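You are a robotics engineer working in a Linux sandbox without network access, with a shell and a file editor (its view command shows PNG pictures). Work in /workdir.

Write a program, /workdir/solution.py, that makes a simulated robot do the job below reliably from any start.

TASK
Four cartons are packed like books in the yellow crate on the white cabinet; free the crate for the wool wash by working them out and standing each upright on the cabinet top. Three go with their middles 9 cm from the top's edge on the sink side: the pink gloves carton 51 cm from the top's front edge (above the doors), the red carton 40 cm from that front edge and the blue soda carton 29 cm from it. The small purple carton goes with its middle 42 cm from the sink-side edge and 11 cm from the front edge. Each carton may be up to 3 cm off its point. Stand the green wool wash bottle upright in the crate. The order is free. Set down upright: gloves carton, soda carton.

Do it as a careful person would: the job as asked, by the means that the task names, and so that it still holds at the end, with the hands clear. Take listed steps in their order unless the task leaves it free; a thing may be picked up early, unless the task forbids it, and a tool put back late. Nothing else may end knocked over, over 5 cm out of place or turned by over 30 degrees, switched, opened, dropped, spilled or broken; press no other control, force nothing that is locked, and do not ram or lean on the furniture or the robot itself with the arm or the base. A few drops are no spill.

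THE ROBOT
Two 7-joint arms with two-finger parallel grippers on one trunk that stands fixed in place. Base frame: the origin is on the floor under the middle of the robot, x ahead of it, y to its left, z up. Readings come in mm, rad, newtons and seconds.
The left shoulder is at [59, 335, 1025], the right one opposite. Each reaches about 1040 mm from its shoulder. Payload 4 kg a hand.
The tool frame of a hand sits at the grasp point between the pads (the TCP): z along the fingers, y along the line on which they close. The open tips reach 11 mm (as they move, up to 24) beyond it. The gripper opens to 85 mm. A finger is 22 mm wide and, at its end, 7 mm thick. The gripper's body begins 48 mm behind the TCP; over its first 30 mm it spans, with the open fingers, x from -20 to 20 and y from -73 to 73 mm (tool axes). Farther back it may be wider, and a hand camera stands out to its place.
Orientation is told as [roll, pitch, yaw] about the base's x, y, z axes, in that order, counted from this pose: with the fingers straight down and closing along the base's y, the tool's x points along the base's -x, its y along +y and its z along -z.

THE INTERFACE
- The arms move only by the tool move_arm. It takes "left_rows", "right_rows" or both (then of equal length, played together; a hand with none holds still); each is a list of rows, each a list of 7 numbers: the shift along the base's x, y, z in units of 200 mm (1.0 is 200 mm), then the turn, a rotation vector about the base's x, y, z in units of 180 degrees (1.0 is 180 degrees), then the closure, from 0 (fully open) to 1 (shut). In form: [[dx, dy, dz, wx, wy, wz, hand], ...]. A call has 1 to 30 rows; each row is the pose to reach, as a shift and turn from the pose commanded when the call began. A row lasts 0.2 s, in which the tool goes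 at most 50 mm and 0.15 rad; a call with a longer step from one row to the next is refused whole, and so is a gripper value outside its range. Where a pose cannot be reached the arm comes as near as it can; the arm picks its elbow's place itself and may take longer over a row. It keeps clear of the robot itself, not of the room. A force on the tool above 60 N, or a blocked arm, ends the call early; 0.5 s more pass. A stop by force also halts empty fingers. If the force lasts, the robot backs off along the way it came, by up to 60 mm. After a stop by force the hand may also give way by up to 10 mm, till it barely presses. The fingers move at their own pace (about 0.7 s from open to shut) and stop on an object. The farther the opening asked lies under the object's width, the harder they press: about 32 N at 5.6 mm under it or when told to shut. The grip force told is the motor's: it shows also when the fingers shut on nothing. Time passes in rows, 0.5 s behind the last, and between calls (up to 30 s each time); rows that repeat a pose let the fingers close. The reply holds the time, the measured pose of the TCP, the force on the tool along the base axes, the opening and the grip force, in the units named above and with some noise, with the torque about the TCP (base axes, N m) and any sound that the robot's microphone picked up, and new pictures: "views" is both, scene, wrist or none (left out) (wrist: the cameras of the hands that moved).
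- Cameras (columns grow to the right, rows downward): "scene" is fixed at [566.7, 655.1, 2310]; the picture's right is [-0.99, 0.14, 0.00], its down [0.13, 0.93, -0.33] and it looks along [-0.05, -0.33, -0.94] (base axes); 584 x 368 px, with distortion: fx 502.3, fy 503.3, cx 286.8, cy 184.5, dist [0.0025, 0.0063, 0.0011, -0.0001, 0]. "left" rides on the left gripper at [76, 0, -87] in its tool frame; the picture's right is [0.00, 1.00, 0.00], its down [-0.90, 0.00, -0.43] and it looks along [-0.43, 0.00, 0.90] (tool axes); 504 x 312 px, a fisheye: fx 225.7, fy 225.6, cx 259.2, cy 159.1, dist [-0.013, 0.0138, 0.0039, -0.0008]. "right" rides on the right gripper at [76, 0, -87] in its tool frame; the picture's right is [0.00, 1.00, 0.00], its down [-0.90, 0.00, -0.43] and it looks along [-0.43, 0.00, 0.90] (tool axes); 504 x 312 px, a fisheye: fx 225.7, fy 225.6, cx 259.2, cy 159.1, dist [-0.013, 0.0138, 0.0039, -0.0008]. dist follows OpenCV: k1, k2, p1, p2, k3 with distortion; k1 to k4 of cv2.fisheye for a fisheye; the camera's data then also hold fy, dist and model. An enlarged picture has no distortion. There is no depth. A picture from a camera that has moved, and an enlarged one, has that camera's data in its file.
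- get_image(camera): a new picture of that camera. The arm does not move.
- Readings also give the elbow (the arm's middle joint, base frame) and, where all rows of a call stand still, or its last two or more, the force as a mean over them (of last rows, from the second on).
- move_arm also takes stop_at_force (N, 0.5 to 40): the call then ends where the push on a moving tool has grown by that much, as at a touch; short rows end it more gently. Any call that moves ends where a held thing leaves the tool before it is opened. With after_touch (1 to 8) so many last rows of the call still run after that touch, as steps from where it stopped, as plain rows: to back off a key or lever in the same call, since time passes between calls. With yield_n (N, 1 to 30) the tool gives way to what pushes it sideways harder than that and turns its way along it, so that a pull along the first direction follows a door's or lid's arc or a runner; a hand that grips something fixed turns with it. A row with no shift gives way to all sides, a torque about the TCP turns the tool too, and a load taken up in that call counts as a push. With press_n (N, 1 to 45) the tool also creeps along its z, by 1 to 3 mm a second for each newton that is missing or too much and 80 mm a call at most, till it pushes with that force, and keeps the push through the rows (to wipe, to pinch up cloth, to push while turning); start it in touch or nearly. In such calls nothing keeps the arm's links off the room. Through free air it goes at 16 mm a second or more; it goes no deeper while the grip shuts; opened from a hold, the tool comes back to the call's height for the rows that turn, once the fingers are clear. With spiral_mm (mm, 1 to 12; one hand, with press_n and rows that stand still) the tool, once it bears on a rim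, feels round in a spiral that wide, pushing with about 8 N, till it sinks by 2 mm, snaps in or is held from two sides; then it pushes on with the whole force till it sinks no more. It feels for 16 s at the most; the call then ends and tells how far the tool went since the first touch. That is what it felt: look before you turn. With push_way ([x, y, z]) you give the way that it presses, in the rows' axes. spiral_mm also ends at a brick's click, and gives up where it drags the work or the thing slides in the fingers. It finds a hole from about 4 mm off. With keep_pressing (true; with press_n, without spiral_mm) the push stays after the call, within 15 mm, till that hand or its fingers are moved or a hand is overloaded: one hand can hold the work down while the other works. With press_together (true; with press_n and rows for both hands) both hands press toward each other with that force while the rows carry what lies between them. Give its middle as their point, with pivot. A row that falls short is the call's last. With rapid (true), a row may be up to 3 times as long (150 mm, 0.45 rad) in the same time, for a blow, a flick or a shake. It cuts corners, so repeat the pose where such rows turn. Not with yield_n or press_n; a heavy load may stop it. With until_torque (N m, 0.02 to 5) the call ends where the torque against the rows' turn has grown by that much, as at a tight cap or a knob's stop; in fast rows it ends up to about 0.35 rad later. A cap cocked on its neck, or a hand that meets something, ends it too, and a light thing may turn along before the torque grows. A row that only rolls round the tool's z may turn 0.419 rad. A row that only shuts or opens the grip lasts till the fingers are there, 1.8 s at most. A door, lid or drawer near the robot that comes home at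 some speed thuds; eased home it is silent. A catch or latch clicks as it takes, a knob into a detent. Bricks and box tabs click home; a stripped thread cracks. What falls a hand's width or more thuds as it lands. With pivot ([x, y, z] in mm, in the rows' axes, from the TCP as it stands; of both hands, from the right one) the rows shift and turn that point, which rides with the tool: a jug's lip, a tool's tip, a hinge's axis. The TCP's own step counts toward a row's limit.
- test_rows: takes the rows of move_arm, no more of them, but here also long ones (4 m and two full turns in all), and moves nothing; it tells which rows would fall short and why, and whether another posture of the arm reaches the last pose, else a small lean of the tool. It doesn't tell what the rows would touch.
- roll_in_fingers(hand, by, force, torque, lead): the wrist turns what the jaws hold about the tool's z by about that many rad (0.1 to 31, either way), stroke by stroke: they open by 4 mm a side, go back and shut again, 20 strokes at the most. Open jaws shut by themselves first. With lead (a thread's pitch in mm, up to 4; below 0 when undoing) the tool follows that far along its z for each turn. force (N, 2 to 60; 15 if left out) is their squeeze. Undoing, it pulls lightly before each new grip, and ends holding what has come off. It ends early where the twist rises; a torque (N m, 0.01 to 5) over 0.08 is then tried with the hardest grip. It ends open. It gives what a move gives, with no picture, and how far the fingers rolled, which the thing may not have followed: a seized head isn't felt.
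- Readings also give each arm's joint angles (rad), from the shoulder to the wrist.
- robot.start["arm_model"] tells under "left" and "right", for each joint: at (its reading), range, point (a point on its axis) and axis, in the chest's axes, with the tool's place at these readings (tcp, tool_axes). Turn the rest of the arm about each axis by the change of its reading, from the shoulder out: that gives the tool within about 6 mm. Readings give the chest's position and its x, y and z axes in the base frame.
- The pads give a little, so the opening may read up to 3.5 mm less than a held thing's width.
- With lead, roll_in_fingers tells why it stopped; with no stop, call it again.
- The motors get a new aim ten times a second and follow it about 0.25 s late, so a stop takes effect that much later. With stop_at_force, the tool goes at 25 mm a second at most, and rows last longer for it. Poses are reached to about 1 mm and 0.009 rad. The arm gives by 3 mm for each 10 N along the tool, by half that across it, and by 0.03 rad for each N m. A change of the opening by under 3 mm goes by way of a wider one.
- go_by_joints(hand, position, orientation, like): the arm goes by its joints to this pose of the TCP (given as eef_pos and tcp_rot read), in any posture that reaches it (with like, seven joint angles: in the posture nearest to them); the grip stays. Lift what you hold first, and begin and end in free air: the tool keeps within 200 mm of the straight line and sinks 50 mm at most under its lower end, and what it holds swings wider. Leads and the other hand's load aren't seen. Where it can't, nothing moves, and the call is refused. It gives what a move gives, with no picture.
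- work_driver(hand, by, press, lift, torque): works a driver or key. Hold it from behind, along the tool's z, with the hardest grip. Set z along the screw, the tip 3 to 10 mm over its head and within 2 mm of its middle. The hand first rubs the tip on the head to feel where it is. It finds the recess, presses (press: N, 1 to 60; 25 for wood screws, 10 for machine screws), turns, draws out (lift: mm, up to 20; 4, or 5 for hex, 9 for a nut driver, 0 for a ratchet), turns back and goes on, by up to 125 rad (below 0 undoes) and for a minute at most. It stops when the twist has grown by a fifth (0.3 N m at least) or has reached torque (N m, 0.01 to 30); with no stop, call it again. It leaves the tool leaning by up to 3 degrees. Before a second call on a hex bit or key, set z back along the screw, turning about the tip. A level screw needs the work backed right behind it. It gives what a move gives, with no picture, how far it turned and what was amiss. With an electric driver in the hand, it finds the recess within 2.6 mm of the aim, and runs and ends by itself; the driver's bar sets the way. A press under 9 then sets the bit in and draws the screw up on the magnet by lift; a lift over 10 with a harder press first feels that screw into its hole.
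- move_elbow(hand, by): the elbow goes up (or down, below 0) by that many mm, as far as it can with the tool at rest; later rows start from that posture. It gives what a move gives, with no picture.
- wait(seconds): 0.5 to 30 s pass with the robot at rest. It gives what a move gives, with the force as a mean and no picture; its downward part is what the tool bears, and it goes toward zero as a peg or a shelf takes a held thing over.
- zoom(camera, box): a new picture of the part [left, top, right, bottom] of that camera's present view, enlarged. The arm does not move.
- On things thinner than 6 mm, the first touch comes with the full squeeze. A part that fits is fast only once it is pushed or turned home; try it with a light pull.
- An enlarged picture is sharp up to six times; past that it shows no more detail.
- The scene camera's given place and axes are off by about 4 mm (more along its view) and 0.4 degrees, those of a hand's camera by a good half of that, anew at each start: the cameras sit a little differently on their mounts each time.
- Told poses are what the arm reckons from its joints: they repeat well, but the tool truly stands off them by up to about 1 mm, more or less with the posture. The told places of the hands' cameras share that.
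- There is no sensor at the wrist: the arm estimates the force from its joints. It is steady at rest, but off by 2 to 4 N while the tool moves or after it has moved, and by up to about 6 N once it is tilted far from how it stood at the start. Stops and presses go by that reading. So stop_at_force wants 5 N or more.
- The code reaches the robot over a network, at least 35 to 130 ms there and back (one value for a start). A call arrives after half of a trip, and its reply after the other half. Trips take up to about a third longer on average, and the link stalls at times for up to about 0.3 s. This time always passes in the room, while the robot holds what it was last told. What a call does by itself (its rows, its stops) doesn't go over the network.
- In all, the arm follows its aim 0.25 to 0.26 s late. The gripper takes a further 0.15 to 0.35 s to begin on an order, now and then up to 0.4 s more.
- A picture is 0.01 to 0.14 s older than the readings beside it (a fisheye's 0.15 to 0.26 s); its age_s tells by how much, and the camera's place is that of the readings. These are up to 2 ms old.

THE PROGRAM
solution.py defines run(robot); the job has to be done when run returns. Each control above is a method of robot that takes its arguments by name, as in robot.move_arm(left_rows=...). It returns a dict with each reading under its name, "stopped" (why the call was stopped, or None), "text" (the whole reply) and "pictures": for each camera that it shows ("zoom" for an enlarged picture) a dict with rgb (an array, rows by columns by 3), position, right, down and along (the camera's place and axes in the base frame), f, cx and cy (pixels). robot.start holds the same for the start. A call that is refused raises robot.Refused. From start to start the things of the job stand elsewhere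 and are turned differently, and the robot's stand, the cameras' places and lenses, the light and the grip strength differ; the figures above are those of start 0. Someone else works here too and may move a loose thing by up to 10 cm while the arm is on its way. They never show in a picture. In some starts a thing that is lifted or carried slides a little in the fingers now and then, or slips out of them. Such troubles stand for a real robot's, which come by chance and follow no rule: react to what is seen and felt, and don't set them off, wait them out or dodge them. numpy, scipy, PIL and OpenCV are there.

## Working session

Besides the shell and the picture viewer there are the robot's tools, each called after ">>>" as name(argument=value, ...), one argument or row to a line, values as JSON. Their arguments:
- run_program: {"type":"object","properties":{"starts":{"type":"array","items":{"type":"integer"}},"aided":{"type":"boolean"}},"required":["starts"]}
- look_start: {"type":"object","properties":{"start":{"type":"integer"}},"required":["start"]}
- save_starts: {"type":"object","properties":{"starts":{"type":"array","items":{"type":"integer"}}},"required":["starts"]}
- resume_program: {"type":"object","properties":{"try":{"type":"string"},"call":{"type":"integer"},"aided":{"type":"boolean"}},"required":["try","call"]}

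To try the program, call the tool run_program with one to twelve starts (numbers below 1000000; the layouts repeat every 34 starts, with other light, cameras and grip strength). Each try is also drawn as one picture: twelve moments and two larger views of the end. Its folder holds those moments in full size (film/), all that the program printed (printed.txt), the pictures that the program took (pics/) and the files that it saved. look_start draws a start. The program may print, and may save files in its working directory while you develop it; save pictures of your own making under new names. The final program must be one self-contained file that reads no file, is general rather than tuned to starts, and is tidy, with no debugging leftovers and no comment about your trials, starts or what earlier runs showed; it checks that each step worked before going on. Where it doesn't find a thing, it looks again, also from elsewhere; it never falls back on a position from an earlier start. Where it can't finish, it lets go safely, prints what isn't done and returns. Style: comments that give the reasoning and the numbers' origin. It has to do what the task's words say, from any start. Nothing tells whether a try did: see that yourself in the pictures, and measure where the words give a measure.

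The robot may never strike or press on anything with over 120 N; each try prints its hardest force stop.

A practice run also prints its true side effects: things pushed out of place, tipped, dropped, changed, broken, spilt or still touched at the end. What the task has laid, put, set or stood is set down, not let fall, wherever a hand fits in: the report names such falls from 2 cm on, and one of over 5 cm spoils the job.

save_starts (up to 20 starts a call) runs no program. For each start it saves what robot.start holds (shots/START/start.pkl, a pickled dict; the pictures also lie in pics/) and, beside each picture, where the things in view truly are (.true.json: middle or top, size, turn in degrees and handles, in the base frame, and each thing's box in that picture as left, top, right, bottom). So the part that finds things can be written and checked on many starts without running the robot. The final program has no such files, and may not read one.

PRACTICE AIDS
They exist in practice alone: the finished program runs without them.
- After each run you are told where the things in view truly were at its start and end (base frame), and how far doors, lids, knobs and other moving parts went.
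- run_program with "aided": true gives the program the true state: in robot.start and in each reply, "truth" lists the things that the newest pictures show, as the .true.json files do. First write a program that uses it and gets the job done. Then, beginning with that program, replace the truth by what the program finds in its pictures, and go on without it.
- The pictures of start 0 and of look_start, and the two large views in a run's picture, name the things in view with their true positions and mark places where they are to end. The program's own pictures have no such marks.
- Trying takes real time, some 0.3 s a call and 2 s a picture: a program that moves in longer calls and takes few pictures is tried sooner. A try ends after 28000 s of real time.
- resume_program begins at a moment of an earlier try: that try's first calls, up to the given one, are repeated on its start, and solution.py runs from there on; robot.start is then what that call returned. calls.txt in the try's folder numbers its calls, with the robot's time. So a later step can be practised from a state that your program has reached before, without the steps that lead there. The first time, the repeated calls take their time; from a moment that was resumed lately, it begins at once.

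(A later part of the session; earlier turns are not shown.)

```bash
cd /workdir && ls && wc -l src/*.py && cat src/a_model.py src/b_vision.py
```

```text
an6.py
an_bird.py
an_col.py
an_fitshape.py
an_shape.py
build.sh
data.py
dev.py
exp
geo.py
kin0.py
lay.py
lib.py
log.txt
mont.py
pics
rep.py
runs
shots
show.sh
solution.py
src
start0
summ.py
t_140.py
t_159.py
t_blue.py
t_bright.py
t_close.py
t_dbg.py
t_dbg2.py
t_dbg3.py
t_fake.py
t_fallen.py
t_fix.py
t_fix2.py
t_flip.py
t_fuzz.py
t_gone.py
t_groups.py
t_hand.py
t_hand2.py
t_hand3.py
t_hand4.py
t_hard.py
t_hard2.py
t_jumps.py
t_land.py
t_miss.py
t_notice.py
t_notice2.py
t_notice3.py
t_ov.py
t_plan.py
t_post.py
t_route.py
t_slides.py
t_survey.py
t_survey2.py
t_top.py
t_top2.py
t_top3.py
trouble.sh
v
viz.py
  219 src/a_model.py
  265 src/b_vision.py
  181 src/c_plan.py
  324 src/d_world.py
  137 src/e_arm.py
  115 src/f_eyes.py
  101 src/g_grip.py
  286 src/h_job.py
 1628 total
"""Empties the yellow crate onto the cabinet top and stands the wool wash in it.

The things are found by fitting their shapes to their colours in the pictures.
Grasps and paths are then searched in that model of the room, and each step is
checked by the finger gap, the force and a new picture. Lengths are in mm and
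in the base frame, angles in degrees unless rad is written.
"""
import copy
import itertools
from collections import Counter, namedtuple
from functools import partial

import cv2
import numpy as np
from scipy.sparse.csgraph import dijkstra
from scipy.spatial.transform import Rotation

# ------------------------------------------------------------------ the room
# The sizes and weights are those of the furniture and the things themselves.
# Where each of them stands is found anew in every run.

TOP = 870.0                   # height of the cabinet top
TOP_SIZE = (600.0, 800.0)     # front edge to back, sink side to far side
DOOR_EDGE = (-19, 0, -22)     # the doors' upper outer edge, from the top's front edge
FLOOR = 4.0                   # thickness of the crate's floor
RIM = 90.0                    # height of the crate

# The task's points: mm from the front edge, mm from the sink-side edge.
GOALS = {"pink": (510, 90), "red": (400, 90), "blue": (290, 90), "purple": (110, 420)}
GOAL_TOLERANCE = 30.0

# Ranges of hue (degrees) and saturation after white balance. The least
# saturation is about half the paint's, so that outlines fall on mid-edge.
COLOURS = {
    "pink": ((315, 349), (0.17, 0.52)),
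    "red": ((347, 372), (0.48, 1.0)),
    "blue": ((203, 236), (0.35, 1.0)),
    "purple": ((252, 300), (0.27, 1.0)),
    "green": ((82, 145), (0.17, 1.0)),
    "lemon": ((50, 72), (0.22, 0.62)),
    "yellow": ((36, 62), (0.62, 1.0)),
}

UP = np.array([0.0, 0.0, 1.0])


class Stuck(Exception):
    """A step cannot be done; the message says why."""


def about_z(degrees):
    """Rotation matrix, or matrices, about the vertical."""
    return Rotation.from_rotvec(np.radians(degrees)[..., None] * UP).as_matrix()


def wrap(degrees, period=360.0):
    """The equivalent angle nearest to zero."""
    return (degrees + period / 2) % period - period / 2


def slab(length, width, low, high, radius=0.0, x=0.0, y=0.0):
    """An upright box with rounded side edges: middle, half sizes, radius."""
    return (np.array([x, y, (low + high) / 2]),
            np.array([length, width, high - low]) / 2, radius)


def disc(diameter, low, high, x=0.0, y=0.0):
    return slab(diameter, diameter, low, high, diameter / 2, x, y)


def block(x0, x1, y0, y1, low, high):
    return slab(x1 - x0, y1 - y0, low, high, 0.0, (x0 + x1) / 2, (y0 + y1) / 2)


def slab_distance(points, slabs):
    """Signed distance from points to the nearest of the slabs."""
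    least = np.inf
    for middle, half, radius in slabs:
        x, y, z = np.moveaxis(np.abs(points - middle) - half + [radius, radius, 0], -1, 0)
        side = (np.hypot(np.maximum(x, 0), np.maximum(y, 0))
                + np.minimum(np.maximum(x, y), 0) - radius)
        least = np.minimum(least, np.hypot(np.maximum(side, 0), np.maximum(z, 0))
                           + np.minimum(np.maximum(side, z), 0))
    return least


class Balls:
    """A shape made of balls."""

    def __init__(self, middles, radii):
        self.middles, self.radii = middles, np.broadcast_to(radii, len(middles))

    def distance(self, points, within):
        least = within
        for middle, radius in zip(self.middles, self.radii):
            least = np.minimum(least, np.linalg.norm(points - middle, axis=-1) - radius)
        return least


class Thing:
    """A rigid shape made of slabs. Its frame sits in the middle of its foot, x along its length."""

    def __init__(self, name, slabs, colours=(), outline=None, carton=False, weight=0.0):
        self.name, self.slabs = name, slabs
        self.weight = weight                 # in newtons
        self.colours = colours               # of its body, then of its label and cap
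        self.outline = outline or slabs      # the shape as a camera sees it
        self.carton = carton                 # a carton's end toward +x is a white panel of text
        self.low = np.min([middle - half for middle, half, _ in slabs], axis=0)
        self.high = np.max([middle + half for middle, half, _ in slabs], axis=0)
        self.size = self.high - self.low
        self.place, self.turn = None, np.eye(3)
        self.skins = {}

    def at(self, place, turn):
        """The same thing in another pose."""
        other = copy.copy(self)
        other.place, other.turn = np.asarray(place, float), turn
        return other

    @property
    def middle(self):
        return self.place + self.turn[:, 2] * self.high[2] / 2

    @property
    def top(self):
        return self.place + self.turn[:, 2] * self.high[2]

    @property
    def yaw(self):
        return np.degrees(np.arctan2(self.turn[1, 0], self.turn[0, 0]))

    @property
    def lean(self):
        return np.degrees(np.arccos(np.clip(self.turn[2, 2], -1, 1)))

    def distance(self, points, within=150.0):
        """Signed distance to the surface; only roughly beyond `within`, to save work."""
        local = (points - self.place) @ self.turn
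        x, y, z = np.moveaxis(np.maximum(self.low - local, local - self.high), -1, 0)
        result = np.maximum(np.maximum(x, y), z)
        near = result < within
        if near.any():
            result[near] = slab_distance(local[near], self.slabs)
        return result

    def skin(self, step):
        """Points on the outline about `step` apart, and their normals scaled by their area."""
        if step not in self.skins:
            count = np.maximum(np.round(self.size / step).astype(int), 2)
            cell = self.size / count
            cells = np.moveaxis(np.indices(count + 2), 0, -1)
            inside = slab_distance(self.low + (cells - 0.5) * cell, self.outline) < 0
            points, areas = [], []
            for axis, way in enumerate(np.eye(3)):
                faces = np.argwhere(np.diff(inside, axis=axis))
                points.append(self.low + (faces - 0.5 + way / 2) * cell)
                areas.append(np.full(len(faces), cell.prod() / cell[axis]))
            points, areas = np.vstack(points), np.concatenate(areas)
            normals = np.stack([slab_distance(points + way, self.outline)
                                - slab_distance(points - way, self.outline)
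                                for way in np.eye(3)], axis=-1)
            normals /= np.linalg.norm(normals, axis=1, keepdims=True) + 1e-9
            points -= slab_distance(points, self.outline)[:, None] * normals
            # A staircase of cell faces has |nx| + |ny| + |nz| times the true area.
            areas /= np.maximum(np.abs(normals).sum(axis=1), 1)
            keep = normals[:, 0] < (0.9 if self.carton else 2)
            self.skins[step] = points[keep], (normals * areas[:, None])[keep]
        return self.skins[step]

    def balls(self, step):
        """Balls about `step` apart that cover the outline."""
        return Balls(self.skin(step)[0] @ self.turn.T + self.place, 0.6 * step)


def catalogue():
    """The loose things on the cabinet, by the names used in this program."""
    def carton(name, colour, length, width, height, weight):
        return Thing(name, [slab(length, width, 0, height)], [colour], carton=True, weight=weight)

    crate_walls = [slab(200, 260, 0, FLOOR),
                   slab(4, 260, 0, RIM, x=-98), slab(4, 260, 0, RIM, x=98),
                   slab(200, 4, 0, RIM, y=-128), slab(200, 4, 0, RIM, y=128)]
    # The jug's handle stands out of the outline that is fitted, and it may be on either side.
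    jug_outline = [slab(178, 108, 0, 260, 45), slab(148, 84, 0, 300, 42), slab(108, 68, 0, 322, 34),
                   disc(58, 0, 340), disc(46, 0, 368)]
    jug = jug_outline + [slab(186, 114, 0, 250, 45), slab(160, 50, 0, 306, 25),
                         slab(120, 50, 0, 326, 25)]
    ammonia = [disc(86, 0, 255), disc(68, 0, 278), disc(48, 0, 295), disc(34, 0, 321)]
    # The wool wash's frame is on the axis of its cap, which has a wider collar.
    wool_wash = [slab(112, 72, 0, 185, 30), slab(92, 60, 0, 205, 30), slab(74, 52, 0, 220, 26),
                 slab(60, 50, 0, 234, 25), disc(48, 0, 250), disc(34, 0, 281)]
    return {
        "ammonia": Thing("ammonia bottle", ammonia, ["lemon", "purple"]),
        "jug": Thing("bleach jug", jug, ["yellow", "red", "blue", "lemon"], outline=jug_outline),
        "crate": Thing("crate", crate_walls, ["yellow"], outline=[slab(200, 260, 0, RIM, 10)]),
        "bottle": Thing("wool wash bottle", wool_wash, ["green"], weight=10.5),
        "pink": carton("pink gloves carton", "pink", 100, 40, 180, 2.5),
        "blue": carton("blue soda carton", "blue", 110, 55, 170, 10.0),
        "purple": carton("purple carton", "purple", 90, 40, 140, 2.0),
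        "red": carton("red carton", "red", 120, 40, 150, 3.0),
    }


def fixtures():
    """What is built in round the cabinet, from the top's front corner on the sink side."""
    return [Thing(name, slabs) for name, slabs in {
        "cabinet and sink": [block(-30, 630, -470, 800, -200, 0)],
        "wall": [block(625, 900, -700, 1200, -200, 1000)],
        "gas pipe": [disc(24, 0, 430, 606, 235), block(600, 630, 215, 255, 229, 245),
                     block(550, 630, -330, 250, 395, 455)],
        "switch": [block(608, 630, 450, 570, 190, 290)],
        "wall box": [block(458, 630, 100, 365, 483, 630)],
        "shelf": [block(380, 630, -500, 900, 730, 1000)],
        "tap": [block(430, 630, -290, -90, 100, 240)],
        "partition": [block(-90, 630, -610, -455, -200, 250)],
    }.items()]


# -------------------------------------------------------------------- seeing

def ramp(values, zero, one):
    """0 at `zero`, 1 at `one`, straight between them and level beyond."""
    return np.clip((values - zero) / (one - zero), 0, 1)


def filled(mask):
    """The mask with its holes filled."""
    mask = mask.astype(np.uint8)
    rims = cv2.findContours(mask, cv2.RETR_EXTERNAL, cv2.CHAIN_APPROX_SIMPLE)[0]
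    return cv2.drawContours(mask, rims, -1, 1, cv2.FILLED) > 0


class View:
    """One picture with its camera."""

    def __init__(self, picture):
        self.picture = picture
        self.eye = np.array(picture["position"], float)
        self.axes = np.array([picture[key] for key in ("right", "down", "along")], float).T
        rgb = picture["rgb"].astype(np.float32) / 255
        # Wall, top and sink are grey, so the greyish pixels show the colour cast.
        high, low = rgb.max(axis=2), rgb.min(axis=2)
        self.glare = high > 0.99
        grey = rgb[(high > 0.27) & ~self.glare & (high - low < 0.22 * high)]
        if len(grey):
            cast = np.median(grey / grey.mean(axis=1, keepdims=True), axis=0)
            rgb = np.minimum(rgb / cast, 1 / cast.max())     # overexposed channels stay equal
        self.hue, self.saturation, self.value = cv2.split(cv2.cvtColor(rgb, cv2.COLOR_RGB2HSV))
        self.masks = {
            colour: (((self.hue - first) % 360 <= last - first) & (self.saturation >= least)
                     & (self.saturation <= most) & (self.value > 0.12))
            for colour, ((first, last), (least, most)) in COLOURS.items()}
        # Closing takes in the seams of mixed colour between one thing and the next.
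        self.coloured = filled(cv2.morphologyEx(self.mask(COLOURS).astype(np.uint8),
                                                cv2.MORPH_CLOSE, np.ones((5, 5), np.uint8)))
        self.hidden = np.zeros_like(self.coloured)     # where an arm or a shelf is in the way

    def mask(self, colours):
        return np.any([self.masks[colour] for colour in colours], axis=0)

    def tints(self):
        """The shares of red, green and blue in each pixel, which shadows hardly change."""
        rgb = self.picture["rgb"].astype(np.float32) + 10
        return cv2.GaussianBlur(rgb / rgb.sum(axis=2, keepdims=True), (0, 0), 1.5)

    def pixels(self, seen):
        """Columns and rows of points given in the camera's axes, by OpenCV's lens models."""
        p = self.picture
        x, y, z = np.moveaxis(seen, -1, 0)
        off_axis = np.hypot(x, y) + 1e-6
        k = [float(value) for value in p.get("dist", np.zeros(5))]
        if p.get("model") == "fisheye":
            r = np.arctan2(off_axis, z)
            terms = k[:4]
        else:
            r = np.minimum(off_axis / np.maximum(z, 1e-3), 2.0)
            terms = [k[0], k[1], k[4]]
        scale = r * (1 + sum(term * (r * r) ** (i + 1) for i, term in enumerate(terms))) / off_axis
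        return ((float(p["cx"]) + float(p["f"]) * scale * x).astype(np.float32),
                (float(p["cy"]) + float(p.get("fy", p["f"])) * scale * y).astype(np.float32))

    def covered(self, balls):
        """The pixels in which any of the balls shows, with a margin for the lens's stretching."""
        canvas = np.zeros(self.value.shape, np.uint8)
        seen = (balls.middles - self.eye) @ self.axes
        sizes = 1.25 * self.picture["f"] * balls.radii / np.linalg.norm(seen, axis=1) + 2
        circles = np.column_stack([*self.pixels(seen), sizes])
        for column, row, size in circles[seen[:, 2] > balls.radii]:
            cv2.circle(canvas, (int(column), int(row)), int(size), 1, cv2.FILLED)
        return canvas > 0

    def hide(self, shapes):
        for balls in shapes:
            self.hidden |= self.covered(balls)


Fit = namedtuple("Fit", "score thing")


def best_pose(agreement, thing, freedoms, rounds):
    """Pattern search for the pose of a thing that agrees best with the pictures.

    Each freedom is a shift (mm) and a turn about the thing's middle (rad): the first stride.
    """
    pattern = np.array(list(itertools.product((0, -1, 1), repeat=len(freedoms))))
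    pattern = pattern[np.abs(pattern).sum(axis=1) <= 2] @ np.array(freedoms, float)
    for _ in range(rounds):
        turns = Rotation.from_rotvec(pattern[:, 3:]).as_matrix() @ thing.turn
        places = thing.middle + pattern[:, :3] - turns[:, :, 2] * thing.high[2] / 2
        scores = agreement(places, turns)
        best = np.argmax(scores)
        thing = thing.at(places[best], turns[best])
        pattern *= 0.5 if best == 0 else 0.95
    return Fit(scores[best], thing)


# For a thing in some pose: the largest share of its silhouette that has its colour in any one view,
# the share of all clear votes that are against it, and the solid angle of its colour in all views.
Support = namedtuple("Support", "shown denied area")


class Evidence:
    """What some views say about where one thing is, given the other things already found."""

    def __init__(self, thing, views, others=(), unhidden=False):
        self.thing, self.views, self.maps = thing, views, {}
        for view in views:
            # +1 on the thing's colour, print included, and -1 on plain background; half that in
            # glare, which bleaches pale paint too. The black gripper says nothing, and other things
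            # say little, as they may stand in front.
            votes = -ramp(view.value, 0.18, 0.32) * np.where(view.glare, 0.5, 1.0)
            votes[view.coloured] = -1.0 if unhidden else -0.12
            votes[view.mask(thing.colours)] = 0.3
            votes[filled(view.mask(thing.colours[:1]))] = 1.0
            for other in others:
                shared = set(other.colours) & set(thing.colours)
                if shared:
                    votes[view.covered(other.balls(20)) & view.mask(shared)] = 0.0
            votes[view.hidden] = 0.0
            self.maps[view, 0] = votes.astype(np.float32)

    def votes(self, view, places, turns, step):
        """For each pose and surface point: the vote there and the solid angle it covers."""
        points, normals = (part.astype(np.float32) for part in self.thing.skin(step))
        eyes = np.einsum("nji,nj->ni", turns, view.eye - places).astype(np.float32)
        seen = (points - eyes[:, None]) @ (turns.transpose(0, 2, 1) @ view.axes).astype(np.float32)
        facing = np.maximum(eyes @ normals.T - (points * normals).sum(axis=1), 0)
        ranges = np.einsum("nij,nij->ni", seen, seen) ** 0.5
        # The map is blurred to the spacing of the points, or their sum would be bumpy.
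        blur = max(round(0.9 * step * view.picture["f"] / ranges.mean()) / 2, 0.5)
        if (view, blur) not in self.maps:
            self.maps[view, blur] = cv2.GaussianBlur(self.maps[view, 0], (0, 0), blur)
        votes = cv2.remap(self.maps[view, blur], *view.pixels(seen), cv2.INTER_LINEAR)
        return votes, facing / np.maximum(ranges, 70) ** 3     # nothing comes nearer to a lens

    def agreement(self, places, turns, step):
        """The votes summed over the thing's silhouettes, for each of the poses."""
        total = np.zeros(len(places))
        for view, first in itertools.product(self.views, range(0, len(places), 1000)):
            part = slice(first, first + 1000)
            votes, angles = self.votes(view, places[part], turns[part], step)
            # Something unknown may hide the thing altogether, so one view's "no" is limited.
            total[part] += np.maximum((votes * angles).sum(axis=1), -0.4 * angles.sum(axis=1))
        return total

    def support(self, thing):
        """How well the views bear out a thing in this pose."""
        sums = []
        for view in self.views:
            votes, angles = self.votes(view, thing.place[None], thing.turn[None], 5)
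            sums.append([angles[votes > 0.5].sum(), angles[votes < -0.7].sum(), angles.sum()])
        yes, no, whole = np.transpose(sums) + [[0], [0], [1e-9]]
        # A little of the whole counts as "yes", so that a mere sliver in view doesn't decide.
        return Support((yes / whole).max(), no.sum() / (yes + no + 0.05 * whole).sum(), yes.sum())

    def refine(self, thing, shift, turn, step, rounds=16):
        """The best fit near a pose for a thing that rests on the top, given the first strides."""
        freedoms = np.diag([shift, shift, 0, 0, 0, np.radians(turn)])[[0, 1, 5]]
        return best_pose(partial(self.agreement, step=step), thing, freedoms, rounds)

    def search(self, spots, turns, others=()):
        """The best fit near the given middles and orientations that leaves room for the others."""
        thing = self.thing
        middles, turns = np.repeat(spots, len(turns), axis=0), np.tile(turns, (len(spots), 1, 1))
        places = middles - turns[:, :, 2] * thing.high[2] / 2
        scores = self.agreement(places, turns, 30)
        core = middles[:, None] + turns[:, None, :, 0] * thing.size[0] * [[-0.3], [0], [0.3]]
        for other in others:
            scores[other.distance(core).min(axis=1) < 3] = -np.inf
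        fits = []
        for _ in range(4):
            best = np.argmax(scores)
            rough = thing.at(places[best], turns[best])
            fits.append(self.refine(rough, 10, 12, step=12, rounds=10))
            alike = np.abs(turns[:, :, 0] @ turns[best, :, 0]) > 0.8
            scores[alike & (np.linalg.norm(middles - middles[best], axis=1) < 45)] = -np.inf
        return self.refine(max(fits, key=lambda fit: fit.score).thing, 3, 4, step=6).thing


class Imprint:
    """The look of a held carton's top, print and all, by which later pictures follow it."""

    def __init__(self, thing, view):
        points, normals = thing.skin(2.5)
        sight = (view.eye - thing.place) @ thing.turn - points
        facing = ((sight * normals).sum(axis=1)
                  / (np.linalg.norm(sight, axis=1) * np.linalg.norm(normals, axis=1)))
        self.points = points[(facing > 0.15) & (points[:, 2] > thing.high[2] - 50)]
        pose = thing.place[None], thing.turn[None]
        own = cv2.erode(filled(view.mask(thing.colours)).astype(np.float32), np.ones((3, 3)))
        self.points = self.points[self.sample(own, view, *pose)[0] > 0.5]
        if len(self.points) < 30:
            raise Stuck(f"the {thing.name} is not seen between the fingers")
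        self.looks = self.sample(view.tints(), view, *pose)[0]

    def sample(self, image, view, places, turns):
        points = self.points @ turns.transpose(0, 2, 1) + places[:, None]
        return cv2.remap(image, *view.pixels((points - view.eye) @ view.axes), cv2.INTER_LINEAR)

    def find(self, thing, across, view):
        """The carton's pose in this view. It may have sunk and swung between the pads."""
        tints, along = view.tints(), np.cross(across, UP)

        def agreement(places, turns):
            # The light's colour may differ, and the fingers may hide some of the points.
            change = self.sample(tints, view, places, turns) - self.looks
            change -= np.median(change, axis=1, keepdims=True)
            return -np.minimum(np.abs(change).sum(axis=2), 0.15).mean(axis=1)

        freedoms = [[0, 0, 3, 0, 0, 0], [*2 * along, 0, 0, 0], [*across, 0, 0, 0],
                    [*-0.01 * thing.high[2] * along, *0.02 * across]]
        fits = [best_pose(agreement, thing.at(thing.place - sunk * UP, thing.turn), freedoms, 20)
                for sunk in range(0, 41, 8)]
        return max(fits, key=lambda fit: fit.score).thing


def grid(xs, ys, z):
    return np.array([(x, y, z) for x in xs for y in ys], float)


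def edge_map(view, points, axis, inward):
    """On a level grid of points: how much the picture brightens inward across an edge, and how much
    it changes in any way. Each is 1 for a clear edge that has plain grey on its inner side."""
    where = view.pixels((points - view.eye) @ view.axes)
    plain = ramp(view.saturation, 0.35, 0.25) * ramp(view.value, 0.2, 0.3) * ~view.hidden
    plain = np.roll(cv2.remap(plain, *where, cv2.INTER_LINEAR), -4 * inward, axis)
    looks = cv2.remap(np.dstack([np.log(view.value + 0.1), view.saturation]), *where,
                      cv2.INTER_LINEAR, borderMode=cv2.BORDER_REPLICATE)
    looks = cv2.GaussianBlur(looks, (0, 0), sigmaX=(3, 0.7)[axis], sigmaY=(0.7, 3)[axis])
    rise = inward * np.gradient(looks, axis=axis) / 0.06
    return plain * np.tanh([rise[..., 0], np.hypot(rise[..., 0], 2 * rise[..., 1])])


def find_top(views, crate):
    """The top's front corner on the sink side, its yaw, and how much of each of those edges shows.

    All views are mapped onto the top's plane. There its rectangle, which holds the crate, is laid
    where the pictures turn darker outward along its front, sink-side and far edges. The doors'
    upper edge is asked for as well, or it might be taken for the front edge.
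    """
    cell = 2.0
    depth, width = (int(side / cell) for side in TOP_SIZE)
    offsets = np.moveaxis(np.indices((2 * depth, 2 * width)), 0, -1) * cell - TOP_SIZE
    plane = np.dstack([offsets + crate.place[:2], np.full(offsets.shape[:2], TOP)])
    edges = sum(np.array([edge_map(view, plane, 0, 1)[0],
                          edge_map(view, plane + DOOR_EDGE, 0, 1)[1],
                          edge_map(view, plane, 1, 1)[0],
                          edge_map(view, plane, 1, -1)[0]]) for view in views)
    best = (-np.inf,)
    for yaw in np.arange(-10, 10.1, 0.25):
        warp = cv2.getRotationMatrix2D((width, depth), -yaw, 1.0)
        turned = np.array([cv2.warpAffine(edge, warp, edge.shape[::-1]) for edge in edges])
        across, back = turned[:2, :depth].cumsum(axis=2), turned[2:].cumsum(axis=1)
        front, doors = across[..., width:] - across[..., :width]
        sink, far = back[:, depth:] - back[:, :depth]
        score = front + 0.7 * doors + sink[:, :width] + 0.5 * far[:, width:]
        corner = np.unravel_index(np.argmax(score), score.shape)
        if score[corner] > best[0]:
            shown = min(front[corner] / width, sink[corner] / depth)
            best = score[corner], offsets[corner], yaw, shown
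    _, offset, yaw, shown = best
    turn = about_z(yaw)
    return np.append(crate.place[:2], TOP) + turn @ np.append(offset, 0), turn, shown
```

```bash
cd /workdir && cat src/c_plan.py src/d_world.py
```

```text
# ------------------------------------------------------------------ planning
# A pose of a hand is [x, y, z, heading, tilt]. The fingers close level and across the heading.
# At tilt 0 they point down, at 90 along the heading, with the camera on the upper side.

WRIST, FOREARM, UPPER_ARM = 309.0, 314.0, 421.0     # lengths in the robot's arm model
RISE = np.array([0.0, 0.0, 1.0, 0.0, 0.0])          # 1 mm up, as a change of pose
SWING = np.array([1.0, 1.0, 1.0, 2.5, 3.5])         # about how far the hand's parts move, per unit
ROOMY = 30.0      # more clearance than this brings nothing
SAG = 15.0        # kept free under a carried thing, as it may slide in the fingers
# The arm's own weight (N) as it acts at the elbow, the wrist and the TCP, and the most moment
# (N mm) that the shoulder motor holds. At full stretch that leaves under 1 kg for a load.
OWN_WEIGHT, SHOULDER_MOMENT = (18.9, 21.0, 10.8), 37200.0
# The robot's camera mast, and the beam that carries its arms.
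TRUNK = [disc(80, 0, 1900), block(-100, 130, -470, 470, 0, 900)]


def tool_axes(poses):
    heading, tilt = np.moveaxis(np.radians(np.asarray(poses)[..., 3:]), -1, 0)
    ahead = np.stack([np.cos(heading), np.sin(heading), 0 * heading], axis=-1)
    sin, cos = np.sin(tilt)[..., None], np.cos(tilt)[..., None]
    return np.stack([cos * ahead + sin * UP, np.cross(ahead, UP), sin * ahead - cos * UP], axis=-1)


def tip_reach(gap):
    """How far the fingertips stand beyond the TCP; they swing forward as they close."""
    return float(np.interp(gap, [0, 40, 60, 85], [24, 22.3, 20, 11]))


def hand_balls(gap):
    """Balls that cover the hand, as rows of x, y, z (tool axes) and radius."""
    tip, pad = tip_reach(gap), gap / 2
    finger = [(x, pad + 3.5, tip - 4, 4) for x in (-7, 7)]
    finger += [(x, pad + 6.5, tip - z, 6.5) for x in (-4.5, 4.5) for z in (13, 22, 31)]
    finger += [(0, pad + 16, tip - 50, 14), (0, pad / 2 + 37, tip / 2 - 56, 14),
               (0, pad / 3 + 46, -75, 14), (0, 25, -70, 23), (55, 24, -153, 22)]
    body = [(0, 0, -70, 23), (-36, 0, -100, 26), (52, 0, -110, 18), (80, 0, -100, 24),
            (0, 0, -115, 38), (0, 0, -150, 42)]
    body += [(0, 0, z, 48) for z in (-190, -230, -270, -WRIST)]
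    return np.array(finger + [(x, -y, z, r) for x, y, z, r in finger] + body, float)


def probe_points(thing):
    """Points that stand for a thing in a clearance test: its foot closely, the rest sparsely."""
    _, half, radius = thing.slabs[0]
    foot = grid(*(np.linspace(-side, side, int(side / 6) + 1) for side in half[:2]), 0.0)
    core = np.clip(foot, radius - half, half - radius) * [1, 1, 0]
    beyond = np.linalg.norm(foot - core, axis=1, keepdims=True)
    foot = core + (foot - core) * np.minimum(1, radius / (beyond + 1e-9))
    return np.vstack([foot, thing.skin(45)[0]]) @ thing.turn.T + thing.place


class Reach:
    """The shape of one arm, with a given opening and load, among given obstacles."""

    def __init__(self, shoulder, gap, obstacles=(), load=None, weight=0.0, ground=None):
        self.shoulder, self.obstacles = shoulder, obstacles
        self.weights = np.add(OWN_WEIGHT, [0, 0, weight + 1.5])    # 1.5 N are kept in hand
        self.load = np.zeros((0, 3)) if load is None else load     # points in tool axes
        self.ground = ground                                       # what a load should stay over
        self.hand = np.vstack([hand_balls(gap), np.pad(self.load, ((0, 0), (0, 1)))])

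    def shape(self, poses):
        """Middles and radii of the balls, and how many mm of reach are to spare."""
        axes = tool_axes(poses)
        wrist = poses[:, :3] - WRIST * axes[:, :, 2]
        span = np.linalg.norm(wrist - self.shoulder, axis=1, keepdims=True)
        along = (wrist - self.shoulder) / span
        upward = UP - along * along[:, 2:]
        upward /= np.linalg.norm(upward, axis=1, keepdims=True) + 1e-9
        run = (span ** 2 + UPPER_ARM ** 2 - FOREARM ** 2) / (2 * span)
        bend = np.sqrt(np.maximum(UPPER_ARM ** 2 - run ** 2, 0))
        forearm = self.shoulder + run * along + bend * upward - wrist
        # The elbow is taken to be up. The arm may swing it aside, so the balls grow toward it.
        parts = np.linspace(0.2, 1, 5)
        middles = np.hstack([poses[:, None, :3] + self.hand[:, :3] @ axes.transpose(0, 2, 1),
                             wrist[:, None] + parts[:, None] * forearm[:, None]])
        radii = np.hstack([np.tile(self.hand[:, 3], (len(poses), 1)), 48 + 0.3 * bend * parts])
        # Limits: the elbow stretched or folded, the wrist's 2 rad of bend, the shoulder's strength.
        levers = np.stack([wrist + forearm, wrist, poses[:, :3]], axis=1) - self.shoulder
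        moment = np.linalg.norm(self.weights @ levers[..., :2], axis=1)
        wrist_bend = np.arccos(np.clip(-(forearm * axes[:, :, 2]).sum(axis=1) / FOREARM, -1, 1))
        spare = np.min([728 - span[:, 0], span[:, 0] - 270, (1.98 - wrist_bend) * 150,
                        (SHOULDER_MOMENT - moment) / self.weights.sum()], axis=0)
        return middles, radii, spare

    def room(self, poses):
        """For each pose the least clearance (far below 0 if out of reach), and the spare reach."""
        middles, radii, spare = self.shape(poses)
        gaps = [obstacle.distance(middles, radii + ROOMY) - radii for obstacle in self.obstacles]
        # The arm keeps its elbow clear of the robot by itself, so there only the hand counts.
        gaps.append(slab_distance(middles[:, :len(self.hand)], TRUNK) - self.hand[:, 3])
        least = np.min([gap.min(axis=1) for gap in gaps], axis=0)
        return np.minimum(least, ROOMY + 20 * np.minimum(spare, 0)), spare

    def price(self, poses, need):
        """The cost of a mm of travel at each pose: more where it is tight or a fall is bad."""
        clear, spare = self.room(poses)
        price = 1 + ((ROOMY - clear) / 7) ** 2 + 3 * ramp(spare, 25, 0)
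        if self.ground is not None:
            load = poses[:, :3] + tool_axes(poses) @ self.load.mean(axis=0)
            price += np.maximum(load[:, 2] - TOP - 100, 0) / 100
            load[:, 2] = TOP - 100
            price += 3 * ramp(self.ground.distance(load), -50, 0)
        return np.where(clear < need(poses), np.inf, price)

    def path_costs(self, paths, need):
        """Costs of paths with equally many corners, sampled every 10 mm or closer."""
        total = np.zeros(len(paths))
        for starts, ends in zip(paths.transpose(1, 0, 2), paths.transpose(1, 0, 2)[1:]):
            lengths = np.linalg.norm((ends - starts) * SWING, axis=1)
            poses = np.linspace(starts, ends, int(lengths.max() / 10) + 2)
            prices = self.price(poses.reshape(-1, 5), need).reshape(len(poses), -1)
            total += prices.mean(axis=0) * (lengths + 1)
        return total

    def route(self, start, goal):
        """Corners of a cheap, clear path between two poses, or None.

        A roadmap of random poses is searched; its edges are tested only as paths ask for them.
        """
        ends = np.array([start, goal])
        at_ends = self.room(ends)[0]

        def need(poses):
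            """12 mm of clearance; less close to an end that has less itself."""
            away = np.linalg.norm((poses[:, None] - ends) * SWING, axis=-1)
            return np.minimum(12, (at_ends - 2 + 0.1 * away).min(axis=1))

        if at_ends[1] < 2 or at_ends[0] < -15:
            return None
        straight = np.linalg.norm((goal - start) * SWING) + 1
        if self.path_costs(ends[None], need)[0] < 1.3 * straight:
            return ends
        # A load keeps its tilt; an empty hand may lean.
        spread = np.array([130, 150, 0, 30, 0 if len(self.load) else 15])
        random = np.random.default_rng(0)
        low, high = ends.min(axis=0) - spread, ends.max(axis=0) + spread + 200 * RISE
        # The poses lie above the straight line, round both ends, along the line, and all about.
        nodes = np.vstack([
            ends, *(np.linspace(start, goal, 6) + rise * RISE for rise in (0, 40, 80, 130, 190)),
            np.repeat(ends, 60, axis=0) + random.normal(0, 0.25, (120, 5)) * (spread + 80 * RISE),
            np.linspace(start, goal, 400) + random.normal(0, 0.4, (400, 5)) * spread
            + random.uniform(-1, 1, (400, 1)) * np.maximum(abs(goal - start) * RISE, 60 * RISE),
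            random.uniform(low, high, (500, 5))])
        prices = self.price(nodes, need)
        nodes, prices = nodes[np.isfinite(prices)], prices[np.isfinite(prices)]
        lengths = np.linalg.norm((nodes[:, None] - nodes) * SWING, axis=-1) + 1
        near = lengths <= np.sort(lengths, axis=1)[:, min(18, len(nodes) - 1), None]
        costs = np.where(near | near.T, lengths * (prices[:, None] + prices) / 2, 0)
        tested = np.zeros_like(near)
        while True:
            before = dijkstra(costs, indices=0, return_predecessors=True)[1]
            if before[1] < 0:
                return None
            path = [1]
            while path[0]:
                path.insert(0, before[path[0]])
            edges = np.array([edge for edge in zip(path, path[1:]) if not tested[edge]])
            if not len(edges):
                return self.smooth(nodes[path], need, spread, random)
            a, b = edges.T
            costs[a, b] = costs[b, a] = np.nan_to_num(self.path_costs(nodes[edges], need), posinf=0)
            tested[a, b] = tested[b, a] = True

    def smooth(self, path, need, spread, random):
        """Drops corners that aren't needed and moves the others to where the path is cheaper."""
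        for size in (0.25, 0.15, 0.08):
            index = 1
            while index < len(path) - 1:
                trials = np.tile(path[index - 1:index + 2], (14, 1, 1))
                trials[1, 1] = trials[0, ::2].mean(axis=0)
                trials[2:, 1] += random.normal(0, size, (12, 5)) * (spread + 100 * RISE)
                costs = self.path_costs(trials, need)
                if costs[1] < 1.03 * costs.min():
                    path = np.delete(path, index, axis=0)
                else:
                    path[index] = trials[np.argmin(costs), 1]
                    index += 1
        return path


# ------------------------------------------------------------ grasps and plans

# The tallest carton can be pinched above its neighbours; each one taken then frees the next.
ORDER = ("pink", "blue", "red", "purple", "bottle")

COLLAR = 48.0            # width of the collar under the wool wash's cap, where it is held
COLLAR_DEPTH = 53.0      # from the cap's top to just under that collar
EASING = 12.0            # a lift that takes most of a thing's weight off the top while it slides

# Where a thing may go, the cost of each spot, and the heading that it should have there, if any.
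Aim = namedtuple("Aim", "spots costs askew", defaults=[None])
Plan = namedtuple("Plan", "cost side grasp depth release")


def grip_width(thing):
    return thing.size[1] if thing.carton else COLLAR


def open_width(thing):
    """The opening on the way in: room for the cameras' error, yet slim among the neighbours."""
    return grip_width(thing) + (20 if thing.carton else 30)


def full_depth(thing, tilt):
    """How far under a thing's top the pads go: a carton must stay clear of the fingers' links."""
    if not thing.carton:
        return COLLAR_DEPTH
    return min(40.0, 49 * np.cos(np.radians(tilt)) - 9 * np.sin(np.radians(tilt)))


def grasp_pose(thing, heading, tilt, depth):
    """The pose with the pads at the thing's middle, their lowest corner `depth` under its top."""
    if thing.carton:
        heading += wrap(thing.yaw - heading, 180)
    tip, sin, cos = tip_reach(grip_width(thing)), np.sin(np.radians(tilt)), np.cos(np.radians(tilt))
    # The part of a pad that bears lies round a point 14 mm from the tip; a pad is 22 mm wide.
    x, y, z = thing.top - (tip - 14) * sin * about_z(heading)[:, 0]
    return np.array([x, y, z - depth + tip * cos + 11 * sin, heading, tilt])


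def backed(poses, distance):
    """The poses drawn back along the fingers."""
    moved = np.array(poses)
    moved[..., :3] -= distance * tool_axes(poses)[..., 2]
    return moved


def stand_off(thing, poses):
    """Where the open fingers are just clear: above a carton, in front of the bottle's cap."""
    return poses + 55 * RISE if thing.carton else backed(poses, 55)


def in_tool(pose, points):
    return (points - pose[:3]) @ tool_axes(pose)


def carried(thing, grasp, pose):
    """Where a thing taken at one pose of the hand is at another."""
    turn = tool_axes(pose) @ tool_axes(grasp).T
    return thing.at(pose[:3] + turn @ (thing.place - grasp[:3]), turn @ thing.turn)


def tightness(clear, spare):
    """A cost for a pose at which the hand works; infinite where it would touch or can't reach."""
    cost = 400 / (np.maximum(clear, 0) + 4) + 8 * ramp(spare, 35, 0)
    return np.where((clear > 2) & (spare > 0), cost, np.inf)


class World:
    """Where everything is thought to be, and what the arms could do there."""

    def __init__(self, shoulders):
        self.shoulders = shoulders
        self.things = catalogue()
        self.top = Thing("top", [block(0, TOP_SIZE[0], 0, TOP_SIZE[1], -200, 0)])
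        self.fixed = []

    def set_top(self, corner, turn):
        self.top = self.top.at(corner, turn)
        self.fixed = [fixture.at(corner, turn) for fixture in fixtures()]

    def overhead(self):
        """The fixtures that can hide a thing from a camera above them."""
        return [fixture.balls(50) for fixture in self.fixed if fixture.low[2] > 400]

    def on_top(self, from_front, from_sink):
        return self.top.place + self.top.turn @ [from_front, from_sink, 0.0]

    def grid_on_top(self, from_front, from_sink):
        return self.top.place + grid(from_front, from_sink, 0) @ self.top.turn.T

    def others(self, key):
        return [thing for name, thing in self.things.items()
                if name != key and thing.place is not None]

    def obstacles(self, key=None, shut_crate=False):
        """All but one thing. To a load in transit the crate is a solid block."""
        found = self.fixed + self.others(key)
        if shut_crate:
            found = [Thing(each.name, each.outline).at(each.place, each.turn) for each in found]
        return found

    def in_crate(self, points):
        crate = self.things["crate"]
        local = (points - crate.place) @ crate.turn
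        return np.all(np.abs(local[..., :2]) < crate.high[:2], axis=-1)

    def floor_at(self, points):
        return TOP + FLOOR * self.in_crate(points)

    def miss(self, key):
        """How far a carton's middle is from its point."""
        return np.linalg.norm((self.things[key].middle - self.on_top(*GOALS[key]))[:2])

    def in_place(self, key):
        """Whether a thing is known to be where the task wants it. 8 mm are kept back for errors."""
        thing = self.things[key]
        if thing.place is None:
            return False
        return self.miss(key) < GOAL_TOLERANCE - 8 if thing.carton else self.in_crate(thing.place)

    def spots_round(self, point, reach, step):
        """Places to stand on, in the crate or beside it, near a point."""
        spots = point + grid(*[np.arange(-reach, reach + 1, step)] * 2, 0)
        spots[:, 2] = self.floor_at(spots)
        return spots

    def all_spots(self):
        """Places to stand on all over the top."""
        spots = self.grid_on_top(range(30, 600, 22), range(30, 800, 22))
        spots[:, 2] = self.floor_at(spots)
        return spots

    def packed(self):
        """The cartons that are in the crate, or yet to be found there."""
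        return [key for key in ORDER[:4]
                if self.things[key].place is None or self.in_crate(self.things[key].place)]

    def bearing(self, side, point):
        x, y = (point - self.shoulders[side])[:2]
        return np.degrees(np.arctan2(y, x))

    def goal(self, key):
        """The spots at which the task wants a thing."""
        if key == "bottle":
            crate, offsets = self.things["crate"], grid((-20, 0, 20), (-30, 0, 30), 0)
            return Aim(crate.place + offsets @ crate.turn.T, np.linalg.norm(offsets, axis=1) / 10)
        # Up to half of the tolerance may be spent on room; the rest is for the measuring error.
        offsets = np.vstack([[0, 0, 0], 7 * about_z(np.arange(0, 360, 90))[:, :, 0],
                             14 * about_z(np.arange(0, 360, 45))[:, :, 0]])
        # The points in the row are closer together than the cartons are long, so the two nearer
        # ones stand askew like parked cars, which also leaves room for the fingers between them.
        return Aim(self.on_top(*GOALS[key]) + offsets, np.linalg.norm(offsets, axis=1) ** 2 / 25,
                   65 if key in ("red", "blue") else None)

    def out_of_the_way(self):
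        """Spots for the wool wash that are close to it, but well back from the cartons' row."""
        offsets = grid(range(380, 561, 20), range(240, 321, 20), 0)
        spots = self.top.place + offsets @ self.top.turn.T
        return Aim(spots, np.linalg.norm(spots - self.things["bottle"].place, axis=1) / 25
                   + 8 * ramp(offsets[:, 1], 280, 230))

    def anywhere_near(self, key, avoided):
        """Spots all over the top, the nearer to the thing the better, but not the avoided ones."""
        spots = self.grid_on_top(range(80, 541, 65), range(80, 721, 65))
        for place in avoided:
            spots = spots[np.linalg.norm((spots - place)[:, :2], axis=1) > 100]
        return Aim(spots, np.linalg.norm(spots - self.things[key].place, axis=1) / 10)

    def finger_room(self, key, side, gap, poses):
        """The hand's clearance from all but the thing, open and closed: closing tips go deeper."""
        return np.min([Reach(self.shoulders[side], width, self.obstacles(key)).room(poses)[0]
                       for width in (gap, grip_width(self.things[key]))], axis=0)

    def grasps(self, key):
        """Ways to take an upright thing: cost, side, pose and depth of each."""
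        thing, found = self.things[key], []
        packed = thing.carton and self.in_crate(thing.place)
        for side, shoulder in self.shoulders.items():
            bearing = self.bearing(side, thing.place)
            if thing.carton:
                ways = itertools.product([bearing], range(0, 60, 5))
            else:
                ways = itertools.product(bearing + np.arange(-55, 56, 5), range(40, 86, 5))
            poses = np.array([grasp_pose(thing, *way, full_depth(thing, way[1])) for way in ways])
            arm = Reach(shoulder, open_width(thing), self.obstacles(key))
            # In the crate the neighbours only limit the depth, but the arm must be able to go high.
            lifted = [poses + rise * RISE for rise in ((200,) if packed else (0, EASING))]
            clear, spare = np.min([*map(arm.room, (stand_off(thing, poses), *lifted))], axis=0)
            too_far = np.maximum(-Reach(shoulder, 0, weight=thing.weight).room(poses)[1], 0)
            costs = (tightness(clear, spare) + 0.2 * too_far + 0.06 * np.abs(poses[:, 3] - bearing)
                     + 0.15 * np.abs(poses[:, 4] - (10 if thing.carton else 60)))
            for index in np.argsort(costs)[:min(12, np.isfinite(costs).sum())]:
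                depth = full_depth(thing, poses[index, 4])
                rises = np.arange(0, depth - 11 if packed else 1)
                column = poses[index] + np.outer(rises, RISE)
                free = self.finger_room(key, side, open_width(thing), column) > 3.5
                if free.any():
                    rise = rises[free][0]
                    found.append((costs[index] - 0.5 * min(depth - rise, 32), side,
                                  poses[index] + rise * RISE, depth - rise))
        return found

    def release(self, key, side, hold, aim):
        """The cost and pose of the best way to stand a thing, held at the given pose, on an aim."""
        thing = self.things[key]
        bearing = self.bearing(side, aim.spots[np.argmin(aim.costs)])
        headings = bearing - np.sign(self.shoulders[side][1]) * np.arange(-40, 81, 10)
        points = probe_points(thing)
        foot = np.append(thing.place[:2], points[:, 2].min())
        poses = np.array([[*(np.append(spot[:2], self.floor_at(spot))
                             + about_z(heading - hold[3]) @ (hold[:3] - foot)), heading, hold[4]]
                          for spot in aim.spots for heading in headings])
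        # The load's foot is raised, so that what it is to stand on doesn't count as in the way.
        points[:, 2] = np.maximum(points[:, 2], foot[2] + ROOMY + FLOOR)
        shape = self.shoulders[side], open_width(thing) - 6, self.obstacles(key)
        loaded = Reach(*shape, in_tool(hold, points), thing.weight)
        costs = tightness(*np.min([loaded.room(poses), loaded.room(poses + 45 * RISE),
                                   Reach(*shape).room(stand_off(thing, poses))], axis=0))
        costs += np.repeat(aim.costs, len(headings))
        if aim.askew:
            costs += 0.3 * np.abs(np.abs(poses[:, 3]) - aim.askew)
        else:
            costs += 0.06 * np.abs(poses[:, 3] - bearing)
        return costs.min(), poses[np.argmin(costs)]

    def plans(self, key, aim):
        """Ways to take a thing and stand it on an aim, the cheapest first."""
        found = []
        for cost, side, grasp, depth in self.grasps(key):
            more, release = self.release(key, side, grasp, aim)
            if np.isfinite(more):
                found.append(Plan(cost + more, side, grasp, depth, release))
        return sorted(found, key=lambda plan: plan.cost)

    def bottle_in_the_way(self, keys):
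        """Whether the wool wash costs one of these cartons the room it needs at its point."""
        trial = copy.copy(self)
        trial.things = dict(self.things)
        for key in keys:
            plans = trial.plans(key, trial.goal(key))
            if not plans:
                point = self.on_top(*GOALS[key]) + 50 * UP
                return self.things["bottle"].distance(point[None])[0] < 120
            _, side, grasp, _, release = plans[0]
            thing = trial.things[key] = carried(trial.things[key], grasp, release)
            arm = Reach(self.shoulders[side], open_width(thing), [self.things["bottle"]],
                        in_tool(release, probe_points(thing)))
            if arm.room(np.array([release, stand_off(thing, release)]))[0].min() < 15:
                return True
        return False

    def loosening(self, key, side, hold, depth):
        """For a carton held by its very top: the sideways shift that makes most room for slim-set
        fingers to go `depth` deeper, or None if no shift is enough."""
        thing = self.things[key]
        shifts = np.outer(np.outer(range(15), [1, -1]), np.append(tool_axes(hold)[:, 1], [0, 0]))
        points = probe_points(thing)
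        points[:, 2] = np.maximum(points[:, 2], thing.place[2] + 20)
        play = np.min([other.distance(points + shifts[:, None, :3]).min(axis=1)
                       for other in self.others(key)], axis=0)
        play = np.minimum.accumulate(play.reshape(-1, 2)).ravel()     # each way, up to a touch
        deeper = hold + shifts - depth * RISE
        room = np.minimum(self.finger_room(key, side, grip_width(thing) + 5, deeper), 3)
        room[play < min(1, play[0])] = -np.inf
        # A neighbour that is only brushed by a finger leans a little and comes back.
        return shifts[np.argmax(room)] if room.max() > -3 else None

    def look_pose(self, key, side, pose):
        """A pose as far behind the stand-off as there is room, with the thing well in view."""
        thing = self.things[key]
        start = stand_off(thing, pose)
        paths = np.array([np.linspace(start, backed(start, back) + rise * RISE, 8)
                          for back in (80, 40, 0) for rise in (20, 0)])
        arm = Reach(self.shoulders[side], open_width(thing), self.obstacles(key))
        clear = arm.room(paths.reshape(-1, 5))[0].reshape(len(paths), -1).min(axis=1)
        return paths[np.argmax(clear >= min(12, clear[-1] - 1)), -1]

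    def free_route(self, side, gap, start, goal, other_arm):
        return Reach(self.shoulders[side], gap, self.obstacles() + [other_arm]).route(start, goal)

    def drawn_in(self, key, side, hold):
        """Where the arm is strong enough to lift a held thing: the pose itself, or else the best
        one to which it can slide the thing along the top. None if there is no such pose."""
        thing = self.things[key]
        points = probe_points(thing)
        points[:, 2] = np.maximum(points[:, 2], thing.place[2] + ROOMY)
        shape = self.shoulders[side], grip_width(thing), self.obstacles(key), in_tool(hold, points)
        ways = about_z(self.bearing(side, hold[:3]) + np.arange(120.0, 241, 10))[:, :, 0]
        lengths = np.arange(0, 200, 5)
        poses = hold + np.pad((ways[:, None] * lengths[:, None]).reshape(-1, 3), ((0, 0), (0, 2)))
        lifted = Reach(*shape, thing.weight).room(poses + 30 * RISE)[1].reshape(len(ways), -1)
        if lifted[0, 0] > 0:
            return hold
        clear = Reach(*shape).room(poses + EASING * RISE)[0].reshape(len(ways), -1)
        # Where the thing starts out close to something, it only has to get away from it.
        clear += max(8 - clear[0, 0], 0) * ramp(lengths, 80, 0)
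        on_the_way = np.minimum.accumulate(clear, axis=1)
        costs = tightness((clear + on_the_way) / 2, lifted) + lengths / 5
        costs[on_the_way < 4] = np.inf
        return poses[np.argmin(costs)] if np.isfinite(costs.min()) else None

    def carry_route(self, key, side, hold, release, other_arm):
        """A path for a held thing, from above where it is lifted to above the release."""
        thing, lift_off = self.things[key], self.drawn_in(key, side, hold)
        if lift_off is None:
            return None
        points = probe_points(thing)
        points[:, 2] -= SAG * ((points - thing.place) @ thing.turn[:, 2] < 1)
        shape = self.shoulders[side], grip_width(thing)
        obstacles, load = self.obstacles(key, shut_crate=True), in_tool(hold, points)
        arm, ends = Reach(*shape, obstacles + [other_arm], load, thing.weight, self.top), []
        for pose in (lift_off, release):
            # In the crate the way is straight up or down, past the rim and the other cartons.
            beside = [other for other in obstacles
                      if self.in_crate(pose[:3]) and self.in_crate(other.place)]
            poses = pose + np.arange(0, 260, 3)[:, None] * RISE
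            lowest = np.argmax(Reach(*shape, beside + [self.top], load).room(poses)[0] > 14)
            # Where there is room it stays straight until a thing that dropped would be out of the
            # fingers, or their sideways move would tip it over.
            poses = poses[lowest:max(lowest, int(full_depth(thing, hold[4]) + 20) // 3) + 1]
            clear = np.minimum.accumulate(arm.room(poses)[0])
            ends.append(poses[clear >= min(clear[0], 16) - 1][-1])
        return arm.route(*ends)
```

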